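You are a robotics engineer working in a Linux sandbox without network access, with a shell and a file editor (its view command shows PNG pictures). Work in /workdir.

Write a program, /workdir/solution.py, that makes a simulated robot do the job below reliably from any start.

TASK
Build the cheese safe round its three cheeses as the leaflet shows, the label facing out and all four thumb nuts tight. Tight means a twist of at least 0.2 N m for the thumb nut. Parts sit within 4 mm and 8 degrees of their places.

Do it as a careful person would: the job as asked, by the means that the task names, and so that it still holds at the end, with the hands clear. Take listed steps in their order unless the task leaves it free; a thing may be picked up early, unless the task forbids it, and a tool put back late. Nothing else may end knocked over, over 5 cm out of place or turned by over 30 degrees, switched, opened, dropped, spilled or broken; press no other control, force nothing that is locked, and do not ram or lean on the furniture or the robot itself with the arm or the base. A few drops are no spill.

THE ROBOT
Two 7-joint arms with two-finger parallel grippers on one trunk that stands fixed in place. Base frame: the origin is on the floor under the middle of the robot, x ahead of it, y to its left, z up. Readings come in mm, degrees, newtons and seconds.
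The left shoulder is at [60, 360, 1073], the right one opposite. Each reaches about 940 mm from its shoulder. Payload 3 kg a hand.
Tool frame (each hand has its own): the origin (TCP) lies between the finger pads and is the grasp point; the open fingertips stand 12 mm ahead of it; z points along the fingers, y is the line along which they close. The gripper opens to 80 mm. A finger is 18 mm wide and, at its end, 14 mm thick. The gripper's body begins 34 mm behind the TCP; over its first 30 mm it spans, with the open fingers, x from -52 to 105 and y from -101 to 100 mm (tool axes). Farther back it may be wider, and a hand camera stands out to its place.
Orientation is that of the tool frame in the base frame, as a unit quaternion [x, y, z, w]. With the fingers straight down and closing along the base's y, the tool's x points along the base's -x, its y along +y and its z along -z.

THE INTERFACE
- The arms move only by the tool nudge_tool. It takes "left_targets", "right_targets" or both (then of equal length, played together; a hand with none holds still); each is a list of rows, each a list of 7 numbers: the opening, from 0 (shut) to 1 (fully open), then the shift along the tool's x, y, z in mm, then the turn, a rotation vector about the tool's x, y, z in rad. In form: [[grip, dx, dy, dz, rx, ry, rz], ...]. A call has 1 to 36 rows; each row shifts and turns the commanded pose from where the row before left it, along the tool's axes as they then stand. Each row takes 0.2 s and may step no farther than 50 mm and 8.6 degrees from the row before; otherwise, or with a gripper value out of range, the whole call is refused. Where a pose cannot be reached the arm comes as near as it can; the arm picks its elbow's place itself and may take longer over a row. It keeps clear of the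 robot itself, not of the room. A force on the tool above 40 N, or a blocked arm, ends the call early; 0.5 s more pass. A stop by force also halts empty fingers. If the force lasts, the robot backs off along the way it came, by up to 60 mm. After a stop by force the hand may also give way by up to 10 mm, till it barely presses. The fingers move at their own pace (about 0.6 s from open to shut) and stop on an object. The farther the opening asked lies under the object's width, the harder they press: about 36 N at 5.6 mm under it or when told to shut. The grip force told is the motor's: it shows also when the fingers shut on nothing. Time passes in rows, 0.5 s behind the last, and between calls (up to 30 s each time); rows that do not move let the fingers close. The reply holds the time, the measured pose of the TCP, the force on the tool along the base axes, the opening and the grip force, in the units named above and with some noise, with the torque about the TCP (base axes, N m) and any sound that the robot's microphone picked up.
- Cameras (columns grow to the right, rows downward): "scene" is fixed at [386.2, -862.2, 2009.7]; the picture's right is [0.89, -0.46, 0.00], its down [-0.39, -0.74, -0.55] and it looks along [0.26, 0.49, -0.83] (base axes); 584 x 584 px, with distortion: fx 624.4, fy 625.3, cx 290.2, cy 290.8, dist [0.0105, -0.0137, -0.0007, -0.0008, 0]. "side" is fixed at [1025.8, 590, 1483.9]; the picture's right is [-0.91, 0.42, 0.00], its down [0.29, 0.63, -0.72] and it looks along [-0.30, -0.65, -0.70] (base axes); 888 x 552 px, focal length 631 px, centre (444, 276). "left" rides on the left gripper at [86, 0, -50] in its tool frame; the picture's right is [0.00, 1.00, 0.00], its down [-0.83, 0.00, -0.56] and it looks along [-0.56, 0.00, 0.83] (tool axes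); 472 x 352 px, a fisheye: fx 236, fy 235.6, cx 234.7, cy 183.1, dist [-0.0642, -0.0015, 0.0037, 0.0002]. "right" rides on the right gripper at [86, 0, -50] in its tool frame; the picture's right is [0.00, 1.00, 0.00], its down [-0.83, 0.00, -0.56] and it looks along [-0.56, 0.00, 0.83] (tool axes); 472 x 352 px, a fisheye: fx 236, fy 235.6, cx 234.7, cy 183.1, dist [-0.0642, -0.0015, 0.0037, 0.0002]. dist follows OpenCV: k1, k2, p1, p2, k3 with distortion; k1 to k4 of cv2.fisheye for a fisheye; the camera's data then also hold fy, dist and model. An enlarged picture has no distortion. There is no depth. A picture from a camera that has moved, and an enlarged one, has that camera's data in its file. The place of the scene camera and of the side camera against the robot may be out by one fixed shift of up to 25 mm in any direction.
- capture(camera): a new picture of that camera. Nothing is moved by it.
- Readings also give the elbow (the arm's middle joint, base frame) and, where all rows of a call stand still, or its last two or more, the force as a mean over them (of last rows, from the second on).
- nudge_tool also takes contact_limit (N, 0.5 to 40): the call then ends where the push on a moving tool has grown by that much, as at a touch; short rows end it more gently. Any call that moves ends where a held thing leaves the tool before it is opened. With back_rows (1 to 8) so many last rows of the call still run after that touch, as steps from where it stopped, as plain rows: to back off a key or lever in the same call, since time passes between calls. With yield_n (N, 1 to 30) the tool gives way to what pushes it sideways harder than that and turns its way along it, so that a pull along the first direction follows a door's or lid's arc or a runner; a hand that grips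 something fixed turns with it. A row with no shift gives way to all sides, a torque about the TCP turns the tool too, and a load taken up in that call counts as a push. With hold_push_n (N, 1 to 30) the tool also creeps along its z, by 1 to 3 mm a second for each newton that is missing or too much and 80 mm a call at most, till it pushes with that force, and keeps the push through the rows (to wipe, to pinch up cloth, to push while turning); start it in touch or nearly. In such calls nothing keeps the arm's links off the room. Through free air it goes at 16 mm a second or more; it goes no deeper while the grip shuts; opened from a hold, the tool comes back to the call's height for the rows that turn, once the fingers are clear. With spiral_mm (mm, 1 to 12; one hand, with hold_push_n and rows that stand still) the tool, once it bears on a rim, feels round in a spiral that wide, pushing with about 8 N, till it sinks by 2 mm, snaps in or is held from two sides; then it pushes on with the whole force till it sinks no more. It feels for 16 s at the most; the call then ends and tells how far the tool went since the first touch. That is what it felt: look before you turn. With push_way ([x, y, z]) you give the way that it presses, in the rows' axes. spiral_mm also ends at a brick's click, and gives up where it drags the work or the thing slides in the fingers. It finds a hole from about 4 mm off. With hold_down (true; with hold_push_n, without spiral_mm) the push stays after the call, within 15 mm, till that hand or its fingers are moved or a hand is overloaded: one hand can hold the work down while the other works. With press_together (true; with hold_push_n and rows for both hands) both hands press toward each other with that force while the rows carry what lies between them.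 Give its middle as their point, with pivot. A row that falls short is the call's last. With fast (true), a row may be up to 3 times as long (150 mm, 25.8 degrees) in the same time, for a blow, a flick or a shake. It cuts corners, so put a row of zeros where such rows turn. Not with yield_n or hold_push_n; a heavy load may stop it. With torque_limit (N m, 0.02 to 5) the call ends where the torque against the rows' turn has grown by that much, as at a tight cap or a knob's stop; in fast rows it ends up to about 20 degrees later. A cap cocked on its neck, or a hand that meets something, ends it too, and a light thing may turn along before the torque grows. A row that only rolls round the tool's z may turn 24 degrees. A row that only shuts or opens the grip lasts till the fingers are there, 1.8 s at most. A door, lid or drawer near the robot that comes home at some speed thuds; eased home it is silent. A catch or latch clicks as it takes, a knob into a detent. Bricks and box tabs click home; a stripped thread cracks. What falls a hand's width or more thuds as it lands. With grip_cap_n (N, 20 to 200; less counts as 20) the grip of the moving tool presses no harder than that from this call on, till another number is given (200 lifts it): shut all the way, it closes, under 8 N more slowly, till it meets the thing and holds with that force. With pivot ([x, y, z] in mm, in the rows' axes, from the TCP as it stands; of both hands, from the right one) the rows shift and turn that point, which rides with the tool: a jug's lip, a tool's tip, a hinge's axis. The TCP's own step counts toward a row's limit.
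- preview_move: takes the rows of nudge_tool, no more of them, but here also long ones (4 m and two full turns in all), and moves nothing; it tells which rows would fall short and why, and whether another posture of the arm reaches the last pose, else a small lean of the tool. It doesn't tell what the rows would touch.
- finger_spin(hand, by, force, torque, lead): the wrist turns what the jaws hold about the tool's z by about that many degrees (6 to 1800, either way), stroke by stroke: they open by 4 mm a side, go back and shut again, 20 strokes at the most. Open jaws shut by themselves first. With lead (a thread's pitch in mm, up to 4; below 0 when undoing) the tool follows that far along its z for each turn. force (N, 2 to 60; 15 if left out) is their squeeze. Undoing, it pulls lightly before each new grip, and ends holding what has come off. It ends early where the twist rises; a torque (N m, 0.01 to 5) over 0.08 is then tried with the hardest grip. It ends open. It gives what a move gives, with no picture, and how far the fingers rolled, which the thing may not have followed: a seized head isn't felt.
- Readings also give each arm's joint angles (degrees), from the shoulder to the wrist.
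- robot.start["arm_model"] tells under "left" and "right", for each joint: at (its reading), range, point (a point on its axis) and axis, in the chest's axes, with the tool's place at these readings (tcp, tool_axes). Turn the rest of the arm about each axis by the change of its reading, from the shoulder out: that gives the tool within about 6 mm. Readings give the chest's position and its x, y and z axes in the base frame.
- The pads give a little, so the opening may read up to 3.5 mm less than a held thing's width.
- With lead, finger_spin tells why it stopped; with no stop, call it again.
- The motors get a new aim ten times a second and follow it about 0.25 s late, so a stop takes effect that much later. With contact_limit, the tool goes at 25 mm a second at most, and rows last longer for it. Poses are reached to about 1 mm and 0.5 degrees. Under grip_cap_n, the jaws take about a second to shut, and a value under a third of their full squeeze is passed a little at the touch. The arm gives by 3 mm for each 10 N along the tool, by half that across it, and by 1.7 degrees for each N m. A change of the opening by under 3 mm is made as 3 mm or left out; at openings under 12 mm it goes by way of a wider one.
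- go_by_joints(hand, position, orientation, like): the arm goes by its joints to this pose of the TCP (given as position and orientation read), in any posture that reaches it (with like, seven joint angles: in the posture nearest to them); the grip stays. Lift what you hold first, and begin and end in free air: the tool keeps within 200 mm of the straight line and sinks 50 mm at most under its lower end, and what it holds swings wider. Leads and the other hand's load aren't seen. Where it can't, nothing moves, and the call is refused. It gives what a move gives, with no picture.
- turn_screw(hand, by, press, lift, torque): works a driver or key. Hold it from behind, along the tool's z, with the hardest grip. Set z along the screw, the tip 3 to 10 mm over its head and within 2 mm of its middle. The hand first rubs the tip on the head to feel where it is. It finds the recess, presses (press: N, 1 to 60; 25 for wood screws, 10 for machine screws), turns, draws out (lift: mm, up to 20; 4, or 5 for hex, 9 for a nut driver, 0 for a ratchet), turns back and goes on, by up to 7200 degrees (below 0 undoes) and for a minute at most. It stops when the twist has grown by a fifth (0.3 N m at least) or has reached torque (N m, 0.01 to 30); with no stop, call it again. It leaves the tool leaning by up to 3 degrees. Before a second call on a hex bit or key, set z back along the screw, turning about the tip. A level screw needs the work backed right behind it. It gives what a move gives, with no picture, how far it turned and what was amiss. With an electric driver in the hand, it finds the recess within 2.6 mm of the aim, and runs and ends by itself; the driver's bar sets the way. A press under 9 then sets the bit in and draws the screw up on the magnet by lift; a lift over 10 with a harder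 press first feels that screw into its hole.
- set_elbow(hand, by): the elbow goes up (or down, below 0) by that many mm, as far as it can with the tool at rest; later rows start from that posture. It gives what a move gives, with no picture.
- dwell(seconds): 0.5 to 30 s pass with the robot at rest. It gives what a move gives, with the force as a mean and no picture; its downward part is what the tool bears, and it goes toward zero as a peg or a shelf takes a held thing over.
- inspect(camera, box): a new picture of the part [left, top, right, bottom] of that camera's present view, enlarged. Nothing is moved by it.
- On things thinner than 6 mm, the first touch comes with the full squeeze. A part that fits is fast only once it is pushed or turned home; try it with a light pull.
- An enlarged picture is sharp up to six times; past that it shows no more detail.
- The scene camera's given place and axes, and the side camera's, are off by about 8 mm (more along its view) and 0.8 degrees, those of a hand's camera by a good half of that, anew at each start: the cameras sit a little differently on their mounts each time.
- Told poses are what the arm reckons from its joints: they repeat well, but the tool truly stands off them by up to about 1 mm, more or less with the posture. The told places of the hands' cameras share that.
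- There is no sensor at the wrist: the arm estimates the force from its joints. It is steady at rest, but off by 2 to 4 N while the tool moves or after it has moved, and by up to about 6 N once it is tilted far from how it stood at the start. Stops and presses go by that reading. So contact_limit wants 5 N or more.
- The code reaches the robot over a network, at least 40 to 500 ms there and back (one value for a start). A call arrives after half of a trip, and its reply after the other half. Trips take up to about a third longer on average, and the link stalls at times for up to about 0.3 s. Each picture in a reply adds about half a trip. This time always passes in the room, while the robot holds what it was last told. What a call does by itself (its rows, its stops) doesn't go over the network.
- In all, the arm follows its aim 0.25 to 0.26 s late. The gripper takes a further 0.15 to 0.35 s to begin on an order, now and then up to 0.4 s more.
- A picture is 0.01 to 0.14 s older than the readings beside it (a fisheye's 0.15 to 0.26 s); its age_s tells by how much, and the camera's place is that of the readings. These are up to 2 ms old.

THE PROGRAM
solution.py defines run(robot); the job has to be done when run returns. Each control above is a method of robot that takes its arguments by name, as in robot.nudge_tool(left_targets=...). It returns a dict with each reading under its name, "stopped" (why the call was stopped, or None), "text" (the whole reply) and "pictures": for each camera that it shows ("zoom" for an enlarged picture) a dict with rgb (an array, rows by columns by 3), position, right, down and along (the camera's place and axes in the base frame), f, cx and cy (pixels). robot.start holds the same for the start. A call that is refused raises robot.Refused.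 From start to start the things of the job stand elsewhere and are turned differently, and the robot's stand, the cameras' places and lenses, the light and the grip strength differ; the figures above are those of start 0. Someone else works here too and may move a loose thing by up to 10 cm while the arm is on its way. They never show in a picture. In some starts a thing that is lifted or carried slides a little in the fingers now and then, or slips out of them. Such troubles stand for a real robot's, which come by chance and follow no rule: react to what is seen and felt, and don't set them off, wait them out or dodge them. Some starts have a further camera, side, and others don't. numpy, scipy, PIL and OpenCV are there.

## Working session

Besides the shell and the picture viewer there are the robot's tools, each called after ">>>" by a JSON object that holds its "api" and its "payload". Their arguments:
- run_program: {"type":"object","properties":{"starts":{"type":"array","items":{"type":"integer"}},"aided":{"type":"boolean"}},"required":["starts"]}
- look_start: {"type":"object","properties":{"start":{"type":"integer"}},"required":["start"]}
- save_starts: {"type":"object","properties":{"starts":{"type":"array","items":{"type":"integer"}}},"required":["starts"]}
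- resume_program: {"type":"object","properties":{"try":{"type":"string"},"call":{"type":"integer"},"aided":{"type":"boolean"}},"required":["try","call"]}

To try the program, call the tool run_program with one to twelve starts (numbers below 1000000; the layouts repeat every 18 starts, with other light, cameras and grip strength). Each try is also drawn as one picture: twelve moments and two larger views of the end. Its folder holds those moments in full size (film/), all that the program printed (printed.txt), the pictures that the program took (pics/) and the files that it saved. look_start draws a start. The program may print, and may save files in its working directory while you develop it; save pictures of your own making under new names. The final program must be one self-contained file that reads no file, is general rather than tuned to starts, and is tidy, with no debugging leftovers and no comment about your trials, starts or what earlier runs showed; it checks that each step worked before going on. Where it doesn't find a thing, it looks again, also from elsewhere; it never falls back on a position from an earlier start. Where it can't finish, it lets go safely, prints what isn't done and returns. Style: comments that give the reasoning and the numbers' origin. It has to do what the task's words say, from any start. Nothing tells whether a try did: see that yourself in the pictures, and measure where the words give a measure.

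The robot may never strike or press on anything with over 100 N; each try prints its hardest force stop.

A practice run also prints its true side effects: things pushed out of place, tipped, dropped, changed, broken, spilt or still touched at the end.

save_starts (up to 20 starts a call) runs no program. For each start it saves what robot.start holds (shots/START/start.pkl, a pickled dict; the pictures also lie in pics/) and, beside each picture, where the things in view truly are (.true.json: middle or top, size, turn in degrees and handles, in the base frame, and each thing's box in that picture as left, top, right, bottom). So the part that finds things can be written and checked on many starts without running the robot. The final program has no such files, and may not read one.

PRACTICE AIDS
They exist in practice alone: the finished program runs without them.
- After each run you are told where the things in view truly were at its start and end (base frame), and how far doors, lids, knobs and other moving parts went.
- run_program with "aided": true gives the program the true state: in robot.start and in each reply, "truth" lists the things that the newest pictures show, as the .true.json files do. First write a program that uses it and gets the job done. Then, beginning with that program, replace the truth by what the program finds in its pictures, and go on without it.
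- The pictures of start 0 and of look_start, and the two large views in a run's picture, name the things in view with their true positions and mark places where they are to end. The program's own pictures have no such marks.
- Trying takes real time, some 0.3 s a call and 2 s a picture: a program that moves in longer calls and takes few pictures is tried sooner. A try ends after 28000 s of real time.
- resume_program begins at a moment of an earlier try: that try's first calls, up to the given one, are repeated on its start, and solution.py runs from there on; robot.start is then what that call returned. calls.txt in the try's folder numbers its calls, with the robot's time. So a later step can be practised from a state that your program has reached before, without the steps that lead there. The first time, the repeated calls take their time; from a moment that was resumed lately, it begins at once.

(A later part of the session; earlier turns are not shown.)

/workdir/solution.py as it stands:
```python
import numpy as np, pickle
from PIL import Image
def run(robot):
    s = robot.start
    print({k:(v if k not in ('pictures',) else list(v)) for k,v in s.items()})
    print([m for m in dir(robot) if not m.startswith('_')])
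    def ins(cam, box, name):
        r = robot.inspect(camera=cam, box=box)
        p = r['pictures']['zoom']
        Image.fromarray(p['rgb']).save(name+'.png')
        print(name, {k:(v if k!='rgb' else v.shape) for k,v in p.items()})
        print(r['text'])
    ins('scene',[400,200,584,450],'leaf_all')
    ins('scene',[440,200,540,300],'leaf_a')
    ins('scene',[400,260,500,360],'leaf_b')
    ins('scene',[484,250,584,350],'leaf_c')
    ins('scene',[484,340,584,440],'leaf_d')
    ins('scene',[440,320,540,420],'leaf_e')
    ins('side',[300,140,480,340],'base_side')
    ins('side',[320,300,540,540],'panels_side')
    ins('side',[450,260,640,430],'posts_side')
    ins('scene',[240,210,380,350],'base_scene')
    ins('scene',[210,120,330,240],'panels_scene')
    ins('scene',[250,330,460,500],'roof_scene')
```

View /tmp/leaf.png

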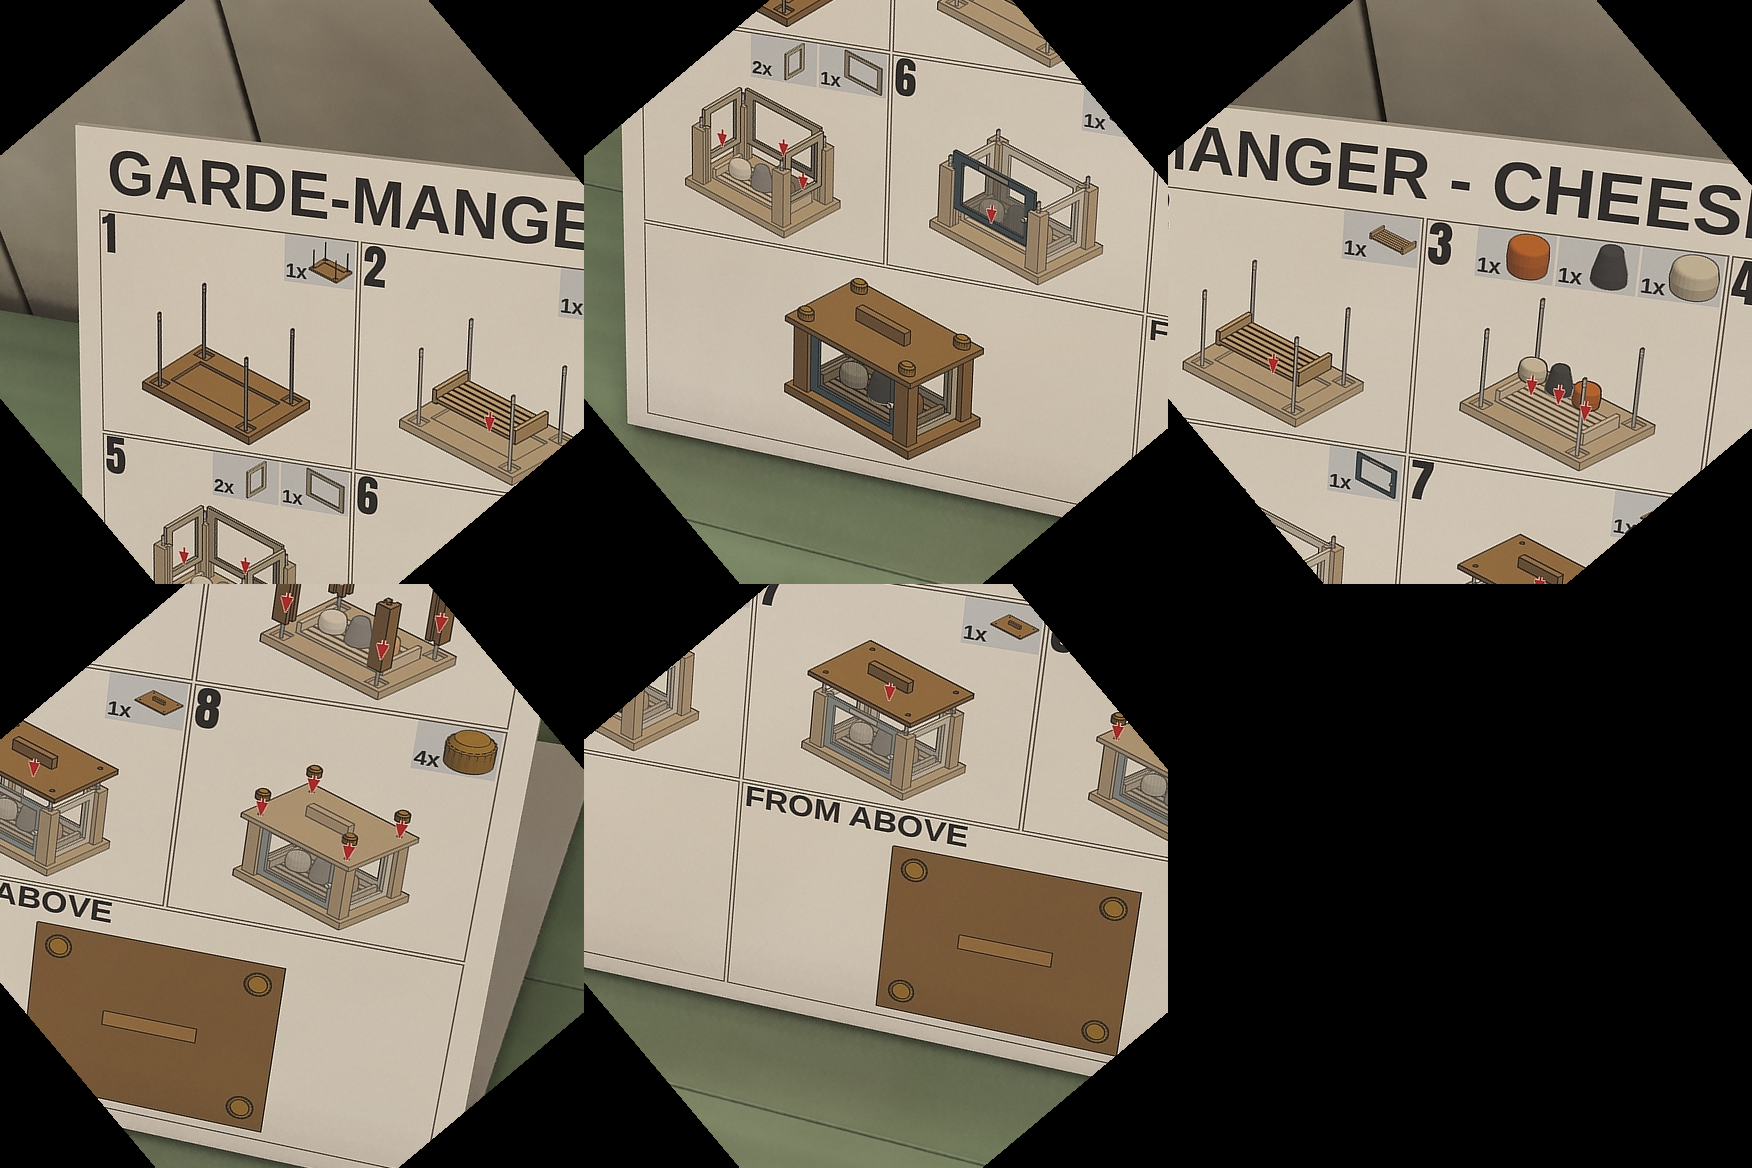

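View /tmp/scenes0.png

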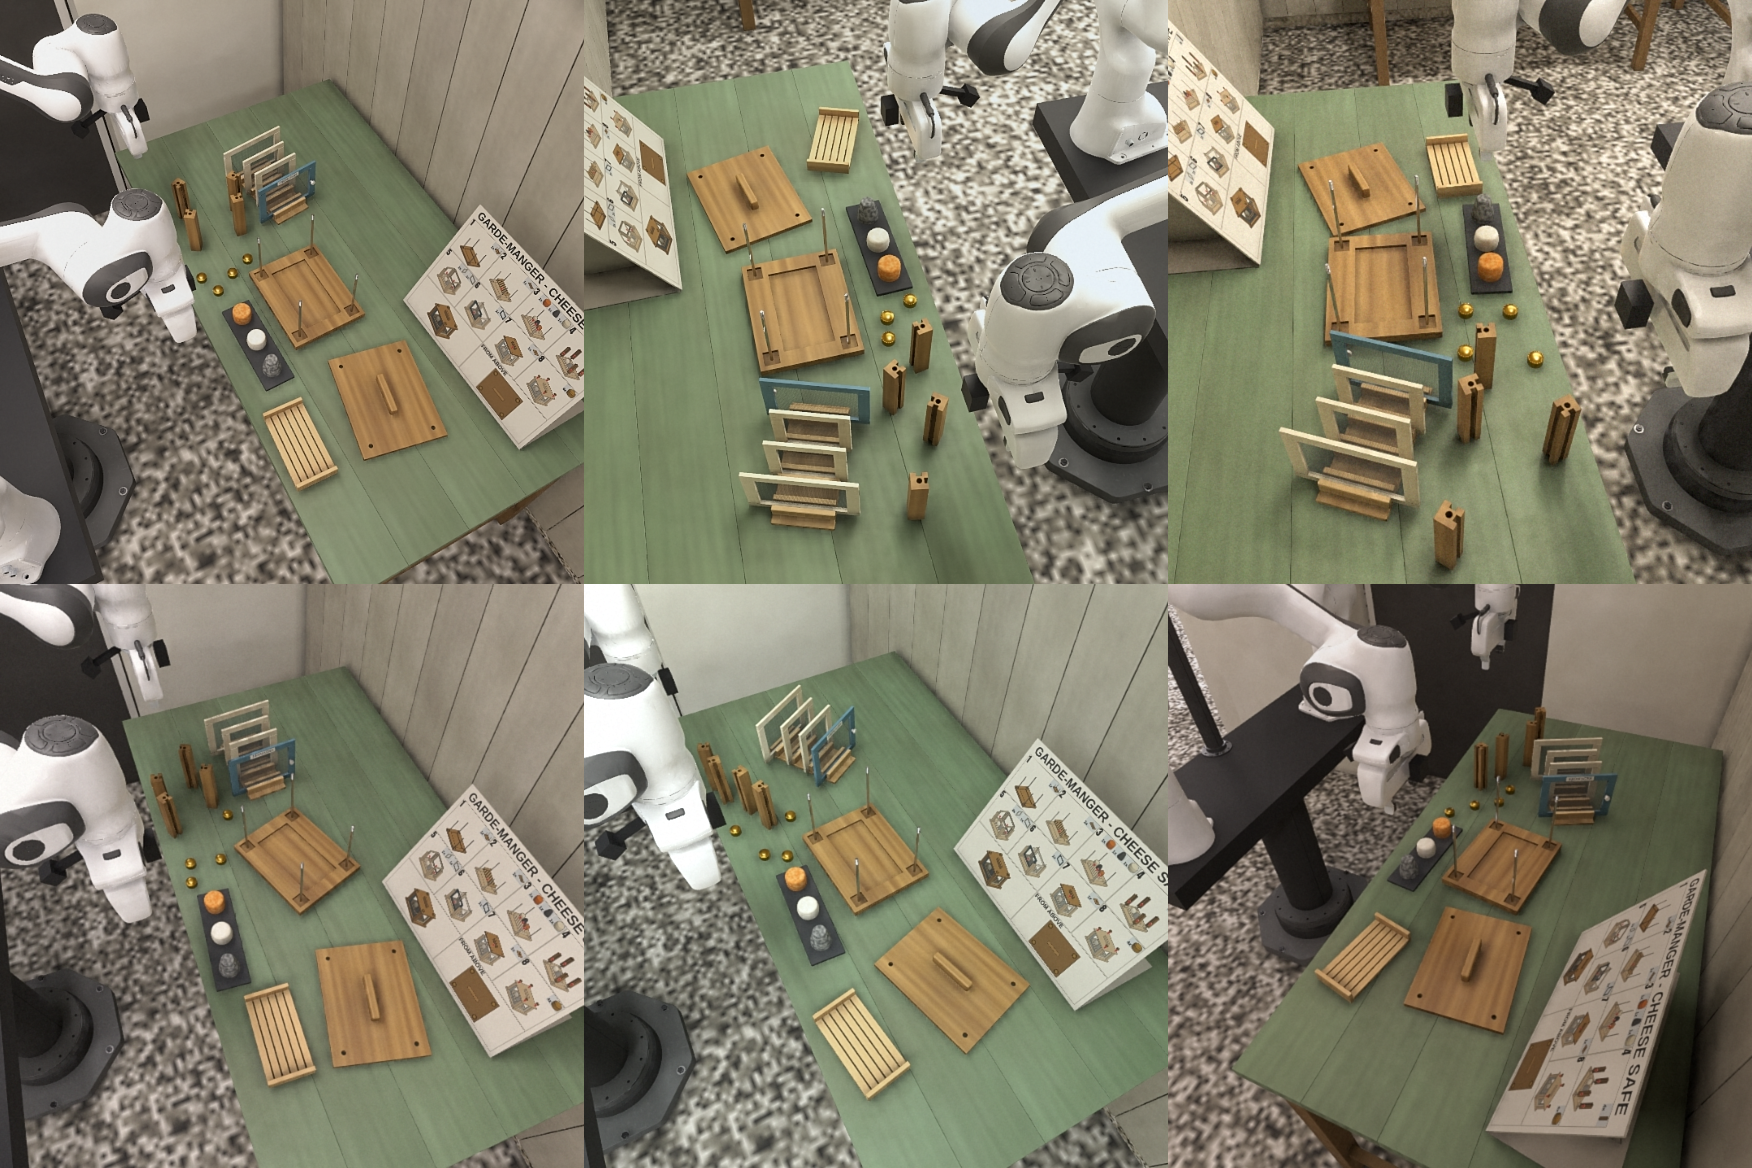

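```bash
cd /workdir; cat > /tmp/t.py <<'EOF'
import json,glob,collections
allt=collections.defaultdict(list)
for s in range(18):
    T={}
    for f in glob.glob(f'shots/{s}/pics/*.true.json'):
        for t in json.load(open(f))['things']:
            T[(t['name'],tuple(t['centre']))]=t
    for (n,c),t in T.items(): allt[n].append((s,c,t['yaw'],tuple(t['size'])))
for n,l in allt.items():
    print(n,set(x[3] for x in l), set(x[1][2] for x in l))
    d=collections.defaultdict(list)
    for s,c,y,_ in l: d[s].append(f"{c[0]:.0f},{c[1]:.0f},{y:.0f}")
    print('  '+' | '.join(f"{s}: "+'; '.join(v) for s,v in d.items()))
EOF
python3 /tmp/t.py; python3 -c "
import cv2,scipy,numpy,sys;print(cv2.__version__,scipy.__version__,numpy.__version__,sys.version)"; pip list 2>/dev/null | head -40
```

```text
cheese safe base {(236.0, 186.0, 166.0)} {823.0}
  0: 801,-130,-88 | 1: 798,-55,-90 | 2: 817,-90,-93 | 3: 839,-75,-70 | 4: 819,-106,-85 | 5: 812,-137,-98 | 6: 824,-131,-87 | 7: 831,-126,-101 | 8: 827,-99,-71 | 9: 810,-119,-98 | 10: 840,-112,-103 | 11: 844,-112,-99 | 12: 827,-116,-80 | 13: 836,-78,-96 | 14: 820,-143,-92 | 15: 837,-112,-75 | 16: 804,-59,-94 | 17: 837,-76,-82
grooved post {(26.0, 26.0, 130.0)} {805.0}
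  0: 770,196,-58; 627,131,57; 747,125,-6; 639,236,-154 | 1: 616,107,-80; 681,173,122; 631,244,-39; 694,360,169 | 2: 682,125,-95; 719,208,103; 605,259,19; 773,374,141 | 3: 593,106,-66; 704,159,63; 590,171,-11; 675,240,156 | 4: 667,81,-71; 643,143,111; 595,253,-18; 603,200,175 | 5: 653,123,-115; 687,187,81; 738,275,11; 741,352,-152 | 6: 712,135,-74; 691,53,99; 635,211,-34; 701,199,171 | 7: 713,174,-86; 649,151,59; 591,162,6; 643,203,-177 | 8: 651,107,-83; 633,183,66; 627,242,12; 674,325,151 | 9: 618,139,-91; 673,153,86; 727,292,28; 641,232,156 | 10: 600,92,-84; 658,126,111; 629,209,-32; 581,312,175 | 11: 623,128,-59; 616,184,120; 668,234,31; 700,347,-164 | 12: 692,130,-106; 645,185,78; 603,247,-17; 668,281,180 | 13: 632,123,-81; 622,169,104; 625,239,-4; 672,317,176 | 14: 666,130,-95; 664,189,103; 612,206,-11; 661,259,-165 | 15: 676,63,-108; 622,140,91; 597,214,-22; 596,272,-176 | 16: 667,111,-108; 589,186,92; 631,231,9; 728,277,179 | 17: 616,42,-91; 630,173,79; 677,172,26; 686,273,-163
slatted rack {(172.0, 90.0, 28.0)} {754.0}
  0: 616,-448,-92 | 1: 645,-477,-111 | 2: 644,-400,-90 | 3: 659,-440,-94 | 4: 632,-469,-81 | 5: 648,-477,-103 | 6: 628,-454,-93 | 7: 643,-426,-103 | 8: 655,-430,-90 | 9: 643,-438,-88 | 10: 630,-471,-102 | 11: 649,-458,-89 | 12: 638,-461,-96 | 13: 659,-440,-97 | 14: 640,-443,-98 | 15: 642,-468,-75 | 16: 695,-462,-89 | 17: 644,-438,-78
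goat cheese {(45.0, 45.0, 31.0)} {763.0}
  0: 641,-193,-89 | 1: 621,-172,-88 | 2: 621,-164,-96 | 3: 619,-204,-96 | 4: 655,-180,-93 | 5: 631,-170,-95 | 6: 616,-191,-85 | 7: 638,-188,-96 | 8: 637,-212,-86 | 9: 640,-212,-91 | 10: 650,-181,-87 | 11: 621,-176,-95 | 12: 618,-194,-92 | 13: 623,-211,-92 | 14: 642,-210,-91 | 15: 626,-170,-91 | 16: 625,-179,-87 | 17: 639,-208,-85
ashed cheese {(44.0, 44.0, 48.0)} {772.0}
  0: 642,-268,-89 | 1: 624,-247,-88 | 2: 613,-239,-96 | 3: 611,-279,-96 | 4: 651,-255,-93 | 5: 624,-245,-95 | 6: 623,-266,-85 | 7: 630,-262,-96 | 8: 642,-287,-86 | 9: 639,-287,-91 | 10: 654,-256,-87 | 11: 615,-251,-95 | 12: 616,-269,-92 | 13: 621,-286,-92 | 14: 641,-285,-91 | 15: 625,-245,-91 | 16: 628,-254,-87 | 17: 646,-283,-85
washed cheese {(44.0, 44.0, 36.0)} {766.0}
  0: 639,-118,-89 | 1: 618,-97,-88 | 2: 629,-90,-96 | 3: 626,-130,-96 | 4: 660,-105,-93 | 5: 638,-95,-95 | 6: 610,-117,-85 | 7: 645,-113,-96 | 8: 632,-137,-86 | 9: 642,-137,-91 | 10: 646,-106,-87 | 11: 627,-102,-95 | 12: 621,-119,-92 | 13: 625,-136,-92 | 14: 643,-135,-91 | 15: 627,-95,-91 | 16: 621,-104,-87 | 17: 632,-134,-85
long gauze panel {(174.0, 6.0, 123.0)} {810.0}
  0: 864,286,9 | 1: 863,317,-20 | 2: 881,273,-25 | 3: 833,321,4 | 4: 799,309,32 | 5: 850,229,25 | 6: 817,318,17 | 7: 804,275,0 | 8: 855,282,-24 | 9: 822,243,6 | 10: 809,296,-1 | 11: 871,248,-37 | 12: 785,218,2 | 13: 793,323,8 | 14: 768,189,35 | 15: 858,298,-23 | 16: 889,317,-23 | 17: 864,318,-21
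short gauze panel {(124.0, 6.0, 123.0)} {810.0}
  0: 872,235,9; 880,184,9 | 1: 845,268,-20; 828,219,-20 | 2: 859,226,-25; 838,178,-25 | 3: 837,269,4; 841,217,4 | 4: 827,265,32; 855,221,32 | 5: 872,182,25; 894,135,25 | 6: 832,269,17; 847,219,17 | 7: 804,223,0; 804,171,0 | 8: 834,234,-24; 812,187,-24 | 9: 828,192,6; 833,140,6 | 10: 808,244,-1; 808,192,-1 | 11: 840,207,-37; 809,165,-37 | 12: 787,167,2; 789,115,2 | 13: 800,272,8; 807,220,8 | 14: 799,147,35; 829,104,35 | 15: 838,250,-23; 818,202,-23 | 16: 869,269,-23; 848,221,-23 | 17: 845,269,-21; 827,221,-21
labelled gauze panel {(174.0, 17.0, 123.0)} {810.0}
  0: 888,127,9 | 1: 808,164,-20 | 2: 814,126,-25 | 3: 845,160,4 | 4: 885,172,32 | 5: 918,82,25 | 6: 864,164,17 | 7: 804,114,0 | 8: 789,134,-24 | 9: 839,83,6 | 10: 807,134,-1 | 11: 774,120,-37 | 12: 791,57,2 | 13: 814,163,8 | 14: 862,57,35 | 15: 795,149,-23 | 16: 826,168,-23 | 17: 806,167,-21
cheese safe roof {(236.0, 186.0, 34.0)} {757.0}
  0: 832,-442,-101 | 1: 851,-362,-77 | 2: 839,-368,-74 | 3: 851,-442,-104 | 4: 845,-432,-73 | 5: 845,-411,-85 | 6: 813,-411,-92 | 7: 837,-430,-89 | 8: 819,-386,-86 | 9: 827,-438,-91 | 10: 825,-435,-98 | 11: 843,-446,-96 | 12: 859,-415,-97 | 13: 876,-413,-90 | 14: 819,-413,-86 | 15: 854,-431,-86 | 16: 859,-368,-95 | 17: 866,-411,-83
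thumb nut {(25.0, 25.0, 18.0)} {749.0}
  0: 620,-21,-112; 599,32,-76 | 1: 596,-27,-92; 590,47,-59 | 2: 612,-1,-82; 594,101,-92 | 3: 604,0,-58; 593,-51,-67 | 4: 624,-1,-89; 589,94,-68 | 5: 622,-15,-64; 735,132,-107 | 6: 610,-42,-96; 604,111,-70 | 7: 585,-22,-75; 595,83,-104 | 8: 593,-20,-83; 597,92,-93 | 9: 626,-8,-108; 613,90,-89 | 10: 735,80,-73; 593,14,-59 | 11: 588,-7,-91; 620,47,-69 | 12: 615,-9,-99; 621,130,-96 | 13: 598,-14,-105; 610,56,-120 | 14: 589,-9,-83; 596,105,-124 | 15: 627,-3,-82; 728,61,-65 | 16: 609,-15,-71; 614,90,-61 | 17: 620,87,-99; 619,-5,-120
4.12.0 1.16.1 2.3.5 3.13.15 (main, Aug  5 2026, 12:25:43) [GCC 15.3.0]
```

View /workdir/runs/002_start0/film.png

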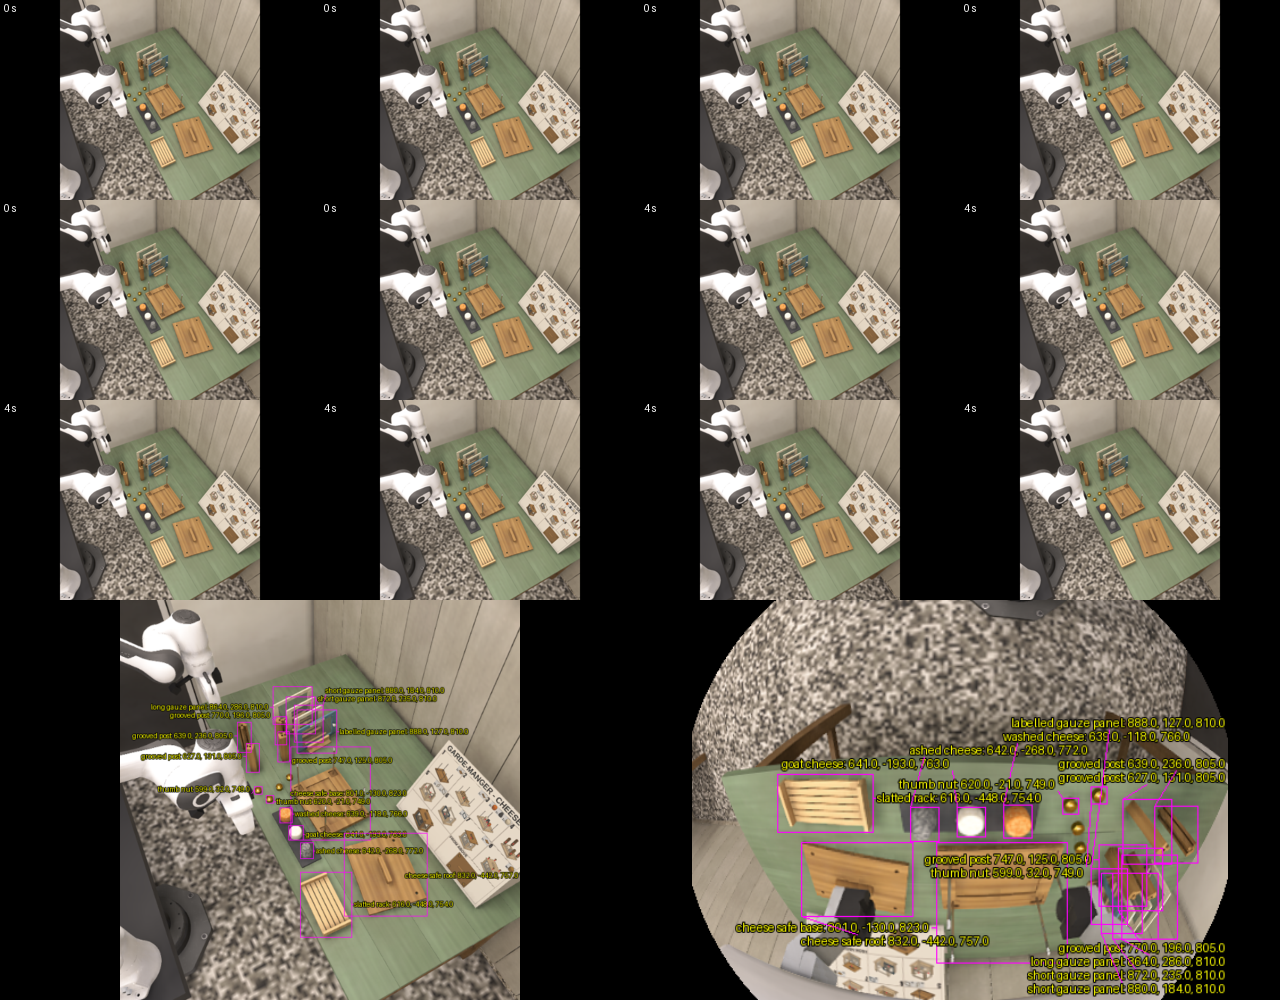

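```bash
mkdir -p /workdir/dev; cd /workdir/dev; cat > lib0.py <<'EOF'
import numpy as np, pickle, cv2
from PIL import Image
from scipy.spatial.transform import Rotation as Rot
def tool_R(yaw, tilt=0.0, lean=0.0):
    """yaw: heading of tool x (camera side) in deg; tilt about tool y; lean about tool x"""
    a=np.radians(yaw)
    x=np.array([np.cos(a),np.sin(a),0]); z=np.array([0,0,-1.]); y=np.cross(z,x)
    return np.column_stack([x,y,z])@Rot.from_euler('YX',[tilt,lean],degrees=True).as_matrix()
class Bot:
    def __init__(s,robot):
        s.r=robot; s.last=robot.start; s.grip={'left':1.0,'right':1.0}; s.shots={}
    def pose(s,h):
        return np.array(s.last[h+'_position']), Rot.from_quat(s.last[h+'_orientation']).as_matrix()
    def rows(s,h,p,R,step=40,ang=8,grip=None):
        p0,R0=s.pose(h)
        if grip is not None: s.grip[h]=grip
        rv=Rot.from_matrix(R0.T@R).as_rotvec()
        n=max(1,int(np.ceil(max(np.linalg.norm(p-p0)/step,np.degrees(np.linalg.norm(rv))/ang))))
        out=[];Rc=R0
        for i in range(n):
            out.append([s.grip[h],*(Rc.T@((p-p0)/n)),*(rv/n)]); Rc=Rc@Rot.from_rotvec(rv/n).as_matrix()
        return [[float(x) for x in r] for r in out]
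    def move(s,h,p,R=None,step=40,ang=8,grip=None,**kw):
        p=np.array(p,float)
        if R is None: R=s.pose(h)[1]
        rows=s.rows(h,p,R,step,ang,grip)
        for i in range(0,len(rows),36):
            s.last=s.r.nudge_tool(**{h+'_targets':rows[i:i+36]},**kw)
            if s.last['stopped']: break
        p1,R1=s.pose(h)
        print('move',h,np.round(p,1),'err',np.round(p1-p,1),np.round(np.degrees(Rot.from_matrix(R1@R.T).as_rotvec()),2),'F',s.last[h+'_contact_force'],'w',s.last[h+'_gripper_width'],s.last[h+'_grip_force'],s.last['stopped'],'q',s.last[h+'_joint angles'],'t',s.last['clock'])
        return s.last
    def shot(s,cam,name,box=None):
        r=s.r.capture(camera=cam) if box is None else s.r.inspect(camera=cam,box=[int(b) for b in box])
        p=r['pictures'][cam if box is None else 'zoom']
        Image.fromarray(p['rgb']).save(name+'.png')
        s.shots[name]=(p,{k:v for k,v in s.last.items() if k!='pictures'})
        pickle.dump(s.shots[name],open(name+'.pkl','wb'))
        return p
EOF
cat > e1.py <<'EOF'
def run(robot):
    b=Bot(robot)
    r=b.move('right',[600,-300,1000],tool_R(180))
    print(r['text']); print(list(r.keys()), list(r['pictures']))
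    # rack close-ups
    b.move('right',[660,-448,900],tool_R(180))
    b.shot('right','rack_full'); b.shot('right','rack_z',[96,30,376,240])
    b.move('right',[616,-560,850],tool_R(-90))
    b.shot('right','rack2_full'); b.shot('right','rack2_z',[136,100,336,250])
    b.shot('scene','hand1',[200,330,400,530])
    b.shot('side','hand1s',[280,0,520,200])
    b.move('right',[700,-448,1000],tool_R(180))
    b.move('right',[760,-130,1000],tool_R(180))
    b.shot('right','base_full'); b.shot('right','base_z',[96,60,376,270])
    b.shot('side','hand2s',[240,0,600,220])
    b.shot('scene','hand2')
    pv=robot.preview_move(right_targets=[[1,-150,0,0,0,0,0]])
    print(pv)
    b.move('right',[600,-300,1000],tool_R(180))
    b.move('left',[680,131,960],tool_R(180))
    b.shot('left','post_full'); b.shot('left','post_z',[196,130,276,190])
    b.shot('side','hand3s',[400,0,800,330])
    b.shot('scene','hand3',[150,50,300,200])
    b.move('left',[680,131,960],tool_R(90))
    b.shot('side','hand4s',[400,0,800,330])
    b.shot('scene','hand4',[150,50,300,200])
    b.move('left',[680,131,960],tool_R(90),grip=0)
    b.shot('left','closed_full')
    b.shot('side','hand5s',[400,0,800,330])
    print(b.last['text'])
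EOF
cat lib0.py e1.py > ../solution.py
```

```text
(no output)
```

>>> {"api": "run_program", "payload": {"starts": [0]}}

```text
start 0: the program ran to its end; ended at 25 s after 28 calls; force stops 0; side effects: none; picture: runs/003_start0/film.png
truly, at the start (base frame, mm): cheese safe base middle [801.0, -130.0, 823.0], turned -88.0 degrees; grooved post middle [770.0, 196.0, 805.0], turned -58.0 degrees; grooved post middle [627.0, 131.0, 805.0], turned 57.0 degrees; grooved post middle [747.0, 125.0, 805.0], turned -6.0 degrees; grooved post middle [639.0, 236.0, 805.0], turned -154.0 degrees; slatted rack middle [616.0, -448.0, 754.0], turned -92.0 degrees; goat cheese middle [641.0, -193.0, 763.0], turned -89.0 degrees; ashed cheese middle [642.0, -268.0, 772.0], turned -89.0 degrees; washed cheese middle [639.0, -118.0, 766.0], turned -89.0 degrees; long gauze panel middle [864.0, 286.0, 810.0], turned 9.0 degrees; short gauze panel middle [872.0, 235.0, 810.0], turned 9.0 degrees; short gauze panel middle [880.0, 184.0, 810.0], turned 9.0 degrees; labelled gauze panel middle [888.0, 127.0, 810.0], turned 9.0 degrees; cheese safe roof middle [832.0, -442.0, 757.0], turned -101.0 degrees; thumb nut middle [620.0, -21.0, 749.0], turned -112.0 degrees; thumb nut middle [599.0, 32.0, 749.0], turned -76.0 degrees
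truly, at the end (base frame, mm): cheese safe base middle [801.0, -130.0, 823.0], turned -88.0 degrees; grooved post middle [770.0, 196.0, 805.0], turned -58.0 degrees; grooved post middle [627.0, 131.0, 805.0], turned 57.0 degrees; grooved post middle [747.0, 125.0, 805.0], turned -6.0 degrees; grooved post middle [639.0, 236.0, 805.0], turned -154.0 degrees; slatted rack middle [616.0, -448.0, 754.0], turned -92.0 degrees; goat cheese middle [641.0, -193.0, 763.0], turned -89.0 degrees; ashed cheese middle [642.0, -268.0, 772.0], turned -89.0 degrees; washed cheese middle [639.0, -118.0, 766.0], turned -89.0 degrees; long gauze panel middle [864.0, 286.0, 810.0], turned 9.0 degrees; short gauze panel middle [872.0, 235.0, 810.0], turned 9.0 degrees; short gauze panel middle [880.0, 184.0, 810.0], turned 9.0 degrees; labelled gauze panel middle [888.0, 127.0, 810.0], turned 9.0 degrees; cheese safe roof middle [832.0, -442.0, 757.0], turned -101.0 degrees; thumb nut middle [620.0, -21.0, 749.0], turned -112.0 degrees; thumb nut middle [599.0, 32.0, 749.0], turned -76.0 degrees
t_elbow', "right joints allow a turn about the tool's z of", 'chest position', 'chest axes', 'pictures'] []
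move right [ 660. -448.  900.] err [-0.2  0.6  0.5] [ 0.11 -0.    0.11] F [-0.4, -0.5, 1.2] w 80.0 0.0 None q [-4.8, 22.6, -3.7, 114.8, 2.3, 42.7, -9.9] t 3.2
move right [ 616. -560.  850.] err [-0.1  0.  -0.5] [-0.32 -0.   -0.16] F [0.3, -1.1, 0.7] w 80.0 0.0 None q [-28.4, 26.2, 8.6, 118.5, -7.1, 35.6, -104.8] t 6.7
move right [ 700. -448. 1000.] err [-0.7 -1.3  0.2] [ 0.    0.   -0.23] F [0.1, -1.1, -0.1] w 80.0 0.1 None q [-7.0, 20.5, -1.1, 101.4, 0.4, 58.1, -8.0] t 10.9
move right [ 760. -130. 1000.] err [-1.5  0.9  1.1] [-0.11 -0.11  0.  ] F [0.0, -1.4, -0.2] w 80.0 0.1 None q [14.5, 38.3, 5.5, 73.1, -3.8, 68.8, 20.2] t 13.3
{'stopped': None, 'text': 'right hand would fall short: row 1 (row 1: the arm is stretched; short by 88.0 mm and 0.0 degrees; no clear posture reaches the last pose from here)', 'right hand would fall short': 'row 1 (row 1: the arm is stretched; short by 88.0 mm and 0.0 degrees; no clear posture reaches the last pose from here)', 'pictures': {}}
move right [ 600. -300. 1000.] err [ 1.6  0.4 -1.6] [-0.   -0.11  0.11] F [-0.2, -0.2, 0.2] w 80.0 0.1 None q [4.0, 4.3, 2.4, 124.5, -0.2, 51.1, 6.5] t 17.2
move left [680. 131. 960.] err [ 0.4 -0.3  0.6] [0.11 0.11 0.11] F [-1.5, 0.4, -0.2] w 80.0 0.2 None q [11.8, 26.3, 9.7, 99.1, -5.3, 55.3, 23.7] t 18.8
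move left [680. 131. 960.] err [ 0.3  0.  -1.2] [-0.16  0.   -0.32] F [-0.7, 0.6, -0.4] w 80.0 0.1 None q [-0.3, 28.0, 23.6, 99.2, -13.0, 55.5, -62.1] t 23.1
move left [680. 131. 960.] err [-0.4 -0.2  0. ] [-0.16  0.    0.4 ] F [-1.8, 0.1, -0.6] w 0.0 28.2 None q [-0.2, 27.7, 23.5, 99.4, -12.9, 55.5, -61.4] t 25.1
clock: 25.1
left_position: [679.6, 130.8, 960.0]
left_orientation: [0.705, 0.71, -0.001, 0.001]
left_contact_force: [-1.8, 0.1, -0.6]
left_moment: [-0.07, -0.21, -0.07]
left_gripper_width: 0.0
left_grip_force: 28.2
left_joint angles: [-0.2, 27.7, 23.5, 99.4, -12.9, 55.5, -61.4]
left_elbow: [274.0, 328.0, 1318.0]
right_position: [601.5, -299.7, 998.8]
right_orientation: [-0.001, 1.0, 0.0, 0.001]
right_contact_force: [-0.7, 0.1, 0.1]
right_moment: [0.09, -0.19, -0.06]
right_gripper_width: 80.0
right_grip_force: 0.1
right_joint angles: [4.0, 4.2, 2.4, 124.5, -0.2, 51.1, 6.4]
right_elbow: [165.1, -348.9, 1382.0]
left joints allow a turn about the tool's z of: [170.0, -190.0]
chest position: [-0.1, 0.0, 1072.9]
chest axes: [[1.0, 0.0, 0.0], [0.0, 1.0, 0.0], [0.0, 0.0, 1.0]]
```

```bash
cd /workdir; cat > dev/mont.py <<'EOF'
import sys
from PIL import Image, ImageDraw
def mont(files,out,cols=3,scale=1.0):
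    ims=[Image.open(f).convert('RGB') for f in files]
    ims=[im.resize((int(im.width*scale),int(im.height*scale)),Image.LANCZOS) for im in ims]
    w=max(i.width for i in ims);h=max(i.height for i in ims)
    W=Image.new('RGB',(w*min(cols,len(ims)),h*((len(ims)+cols-1)//cols)))
    for i,(im,f) in enumerate(zip(ims,files)):
        ImageDraw.Draw(im).text((3,3),f.split('/')[-1],fill=(255,255,0))
        W.paste(im,((i%cols)*w,(i//cols)*h))
    W.save(out)
if __name__=='__main__':
    mont(sys.argv[4:],sys.argv[1],int(sys.argv[2]),float(sys.argv[3]))
EOF
cd runs/003_start0; python3 ../../dev/mont.py /tmp/a.png 3 1.2 rack_full.png rack_z.png rack2_z.png base_full.png base_z.png post_z.png post_full.png closed_full.png rack2_full.png; python3 ../../dev/mont.py /tmp/b.png 2 0.9 hand1s.png hand2s.png hand3s.png hand4s.png hand1.png hand4.png
```

```text
(no output)
```

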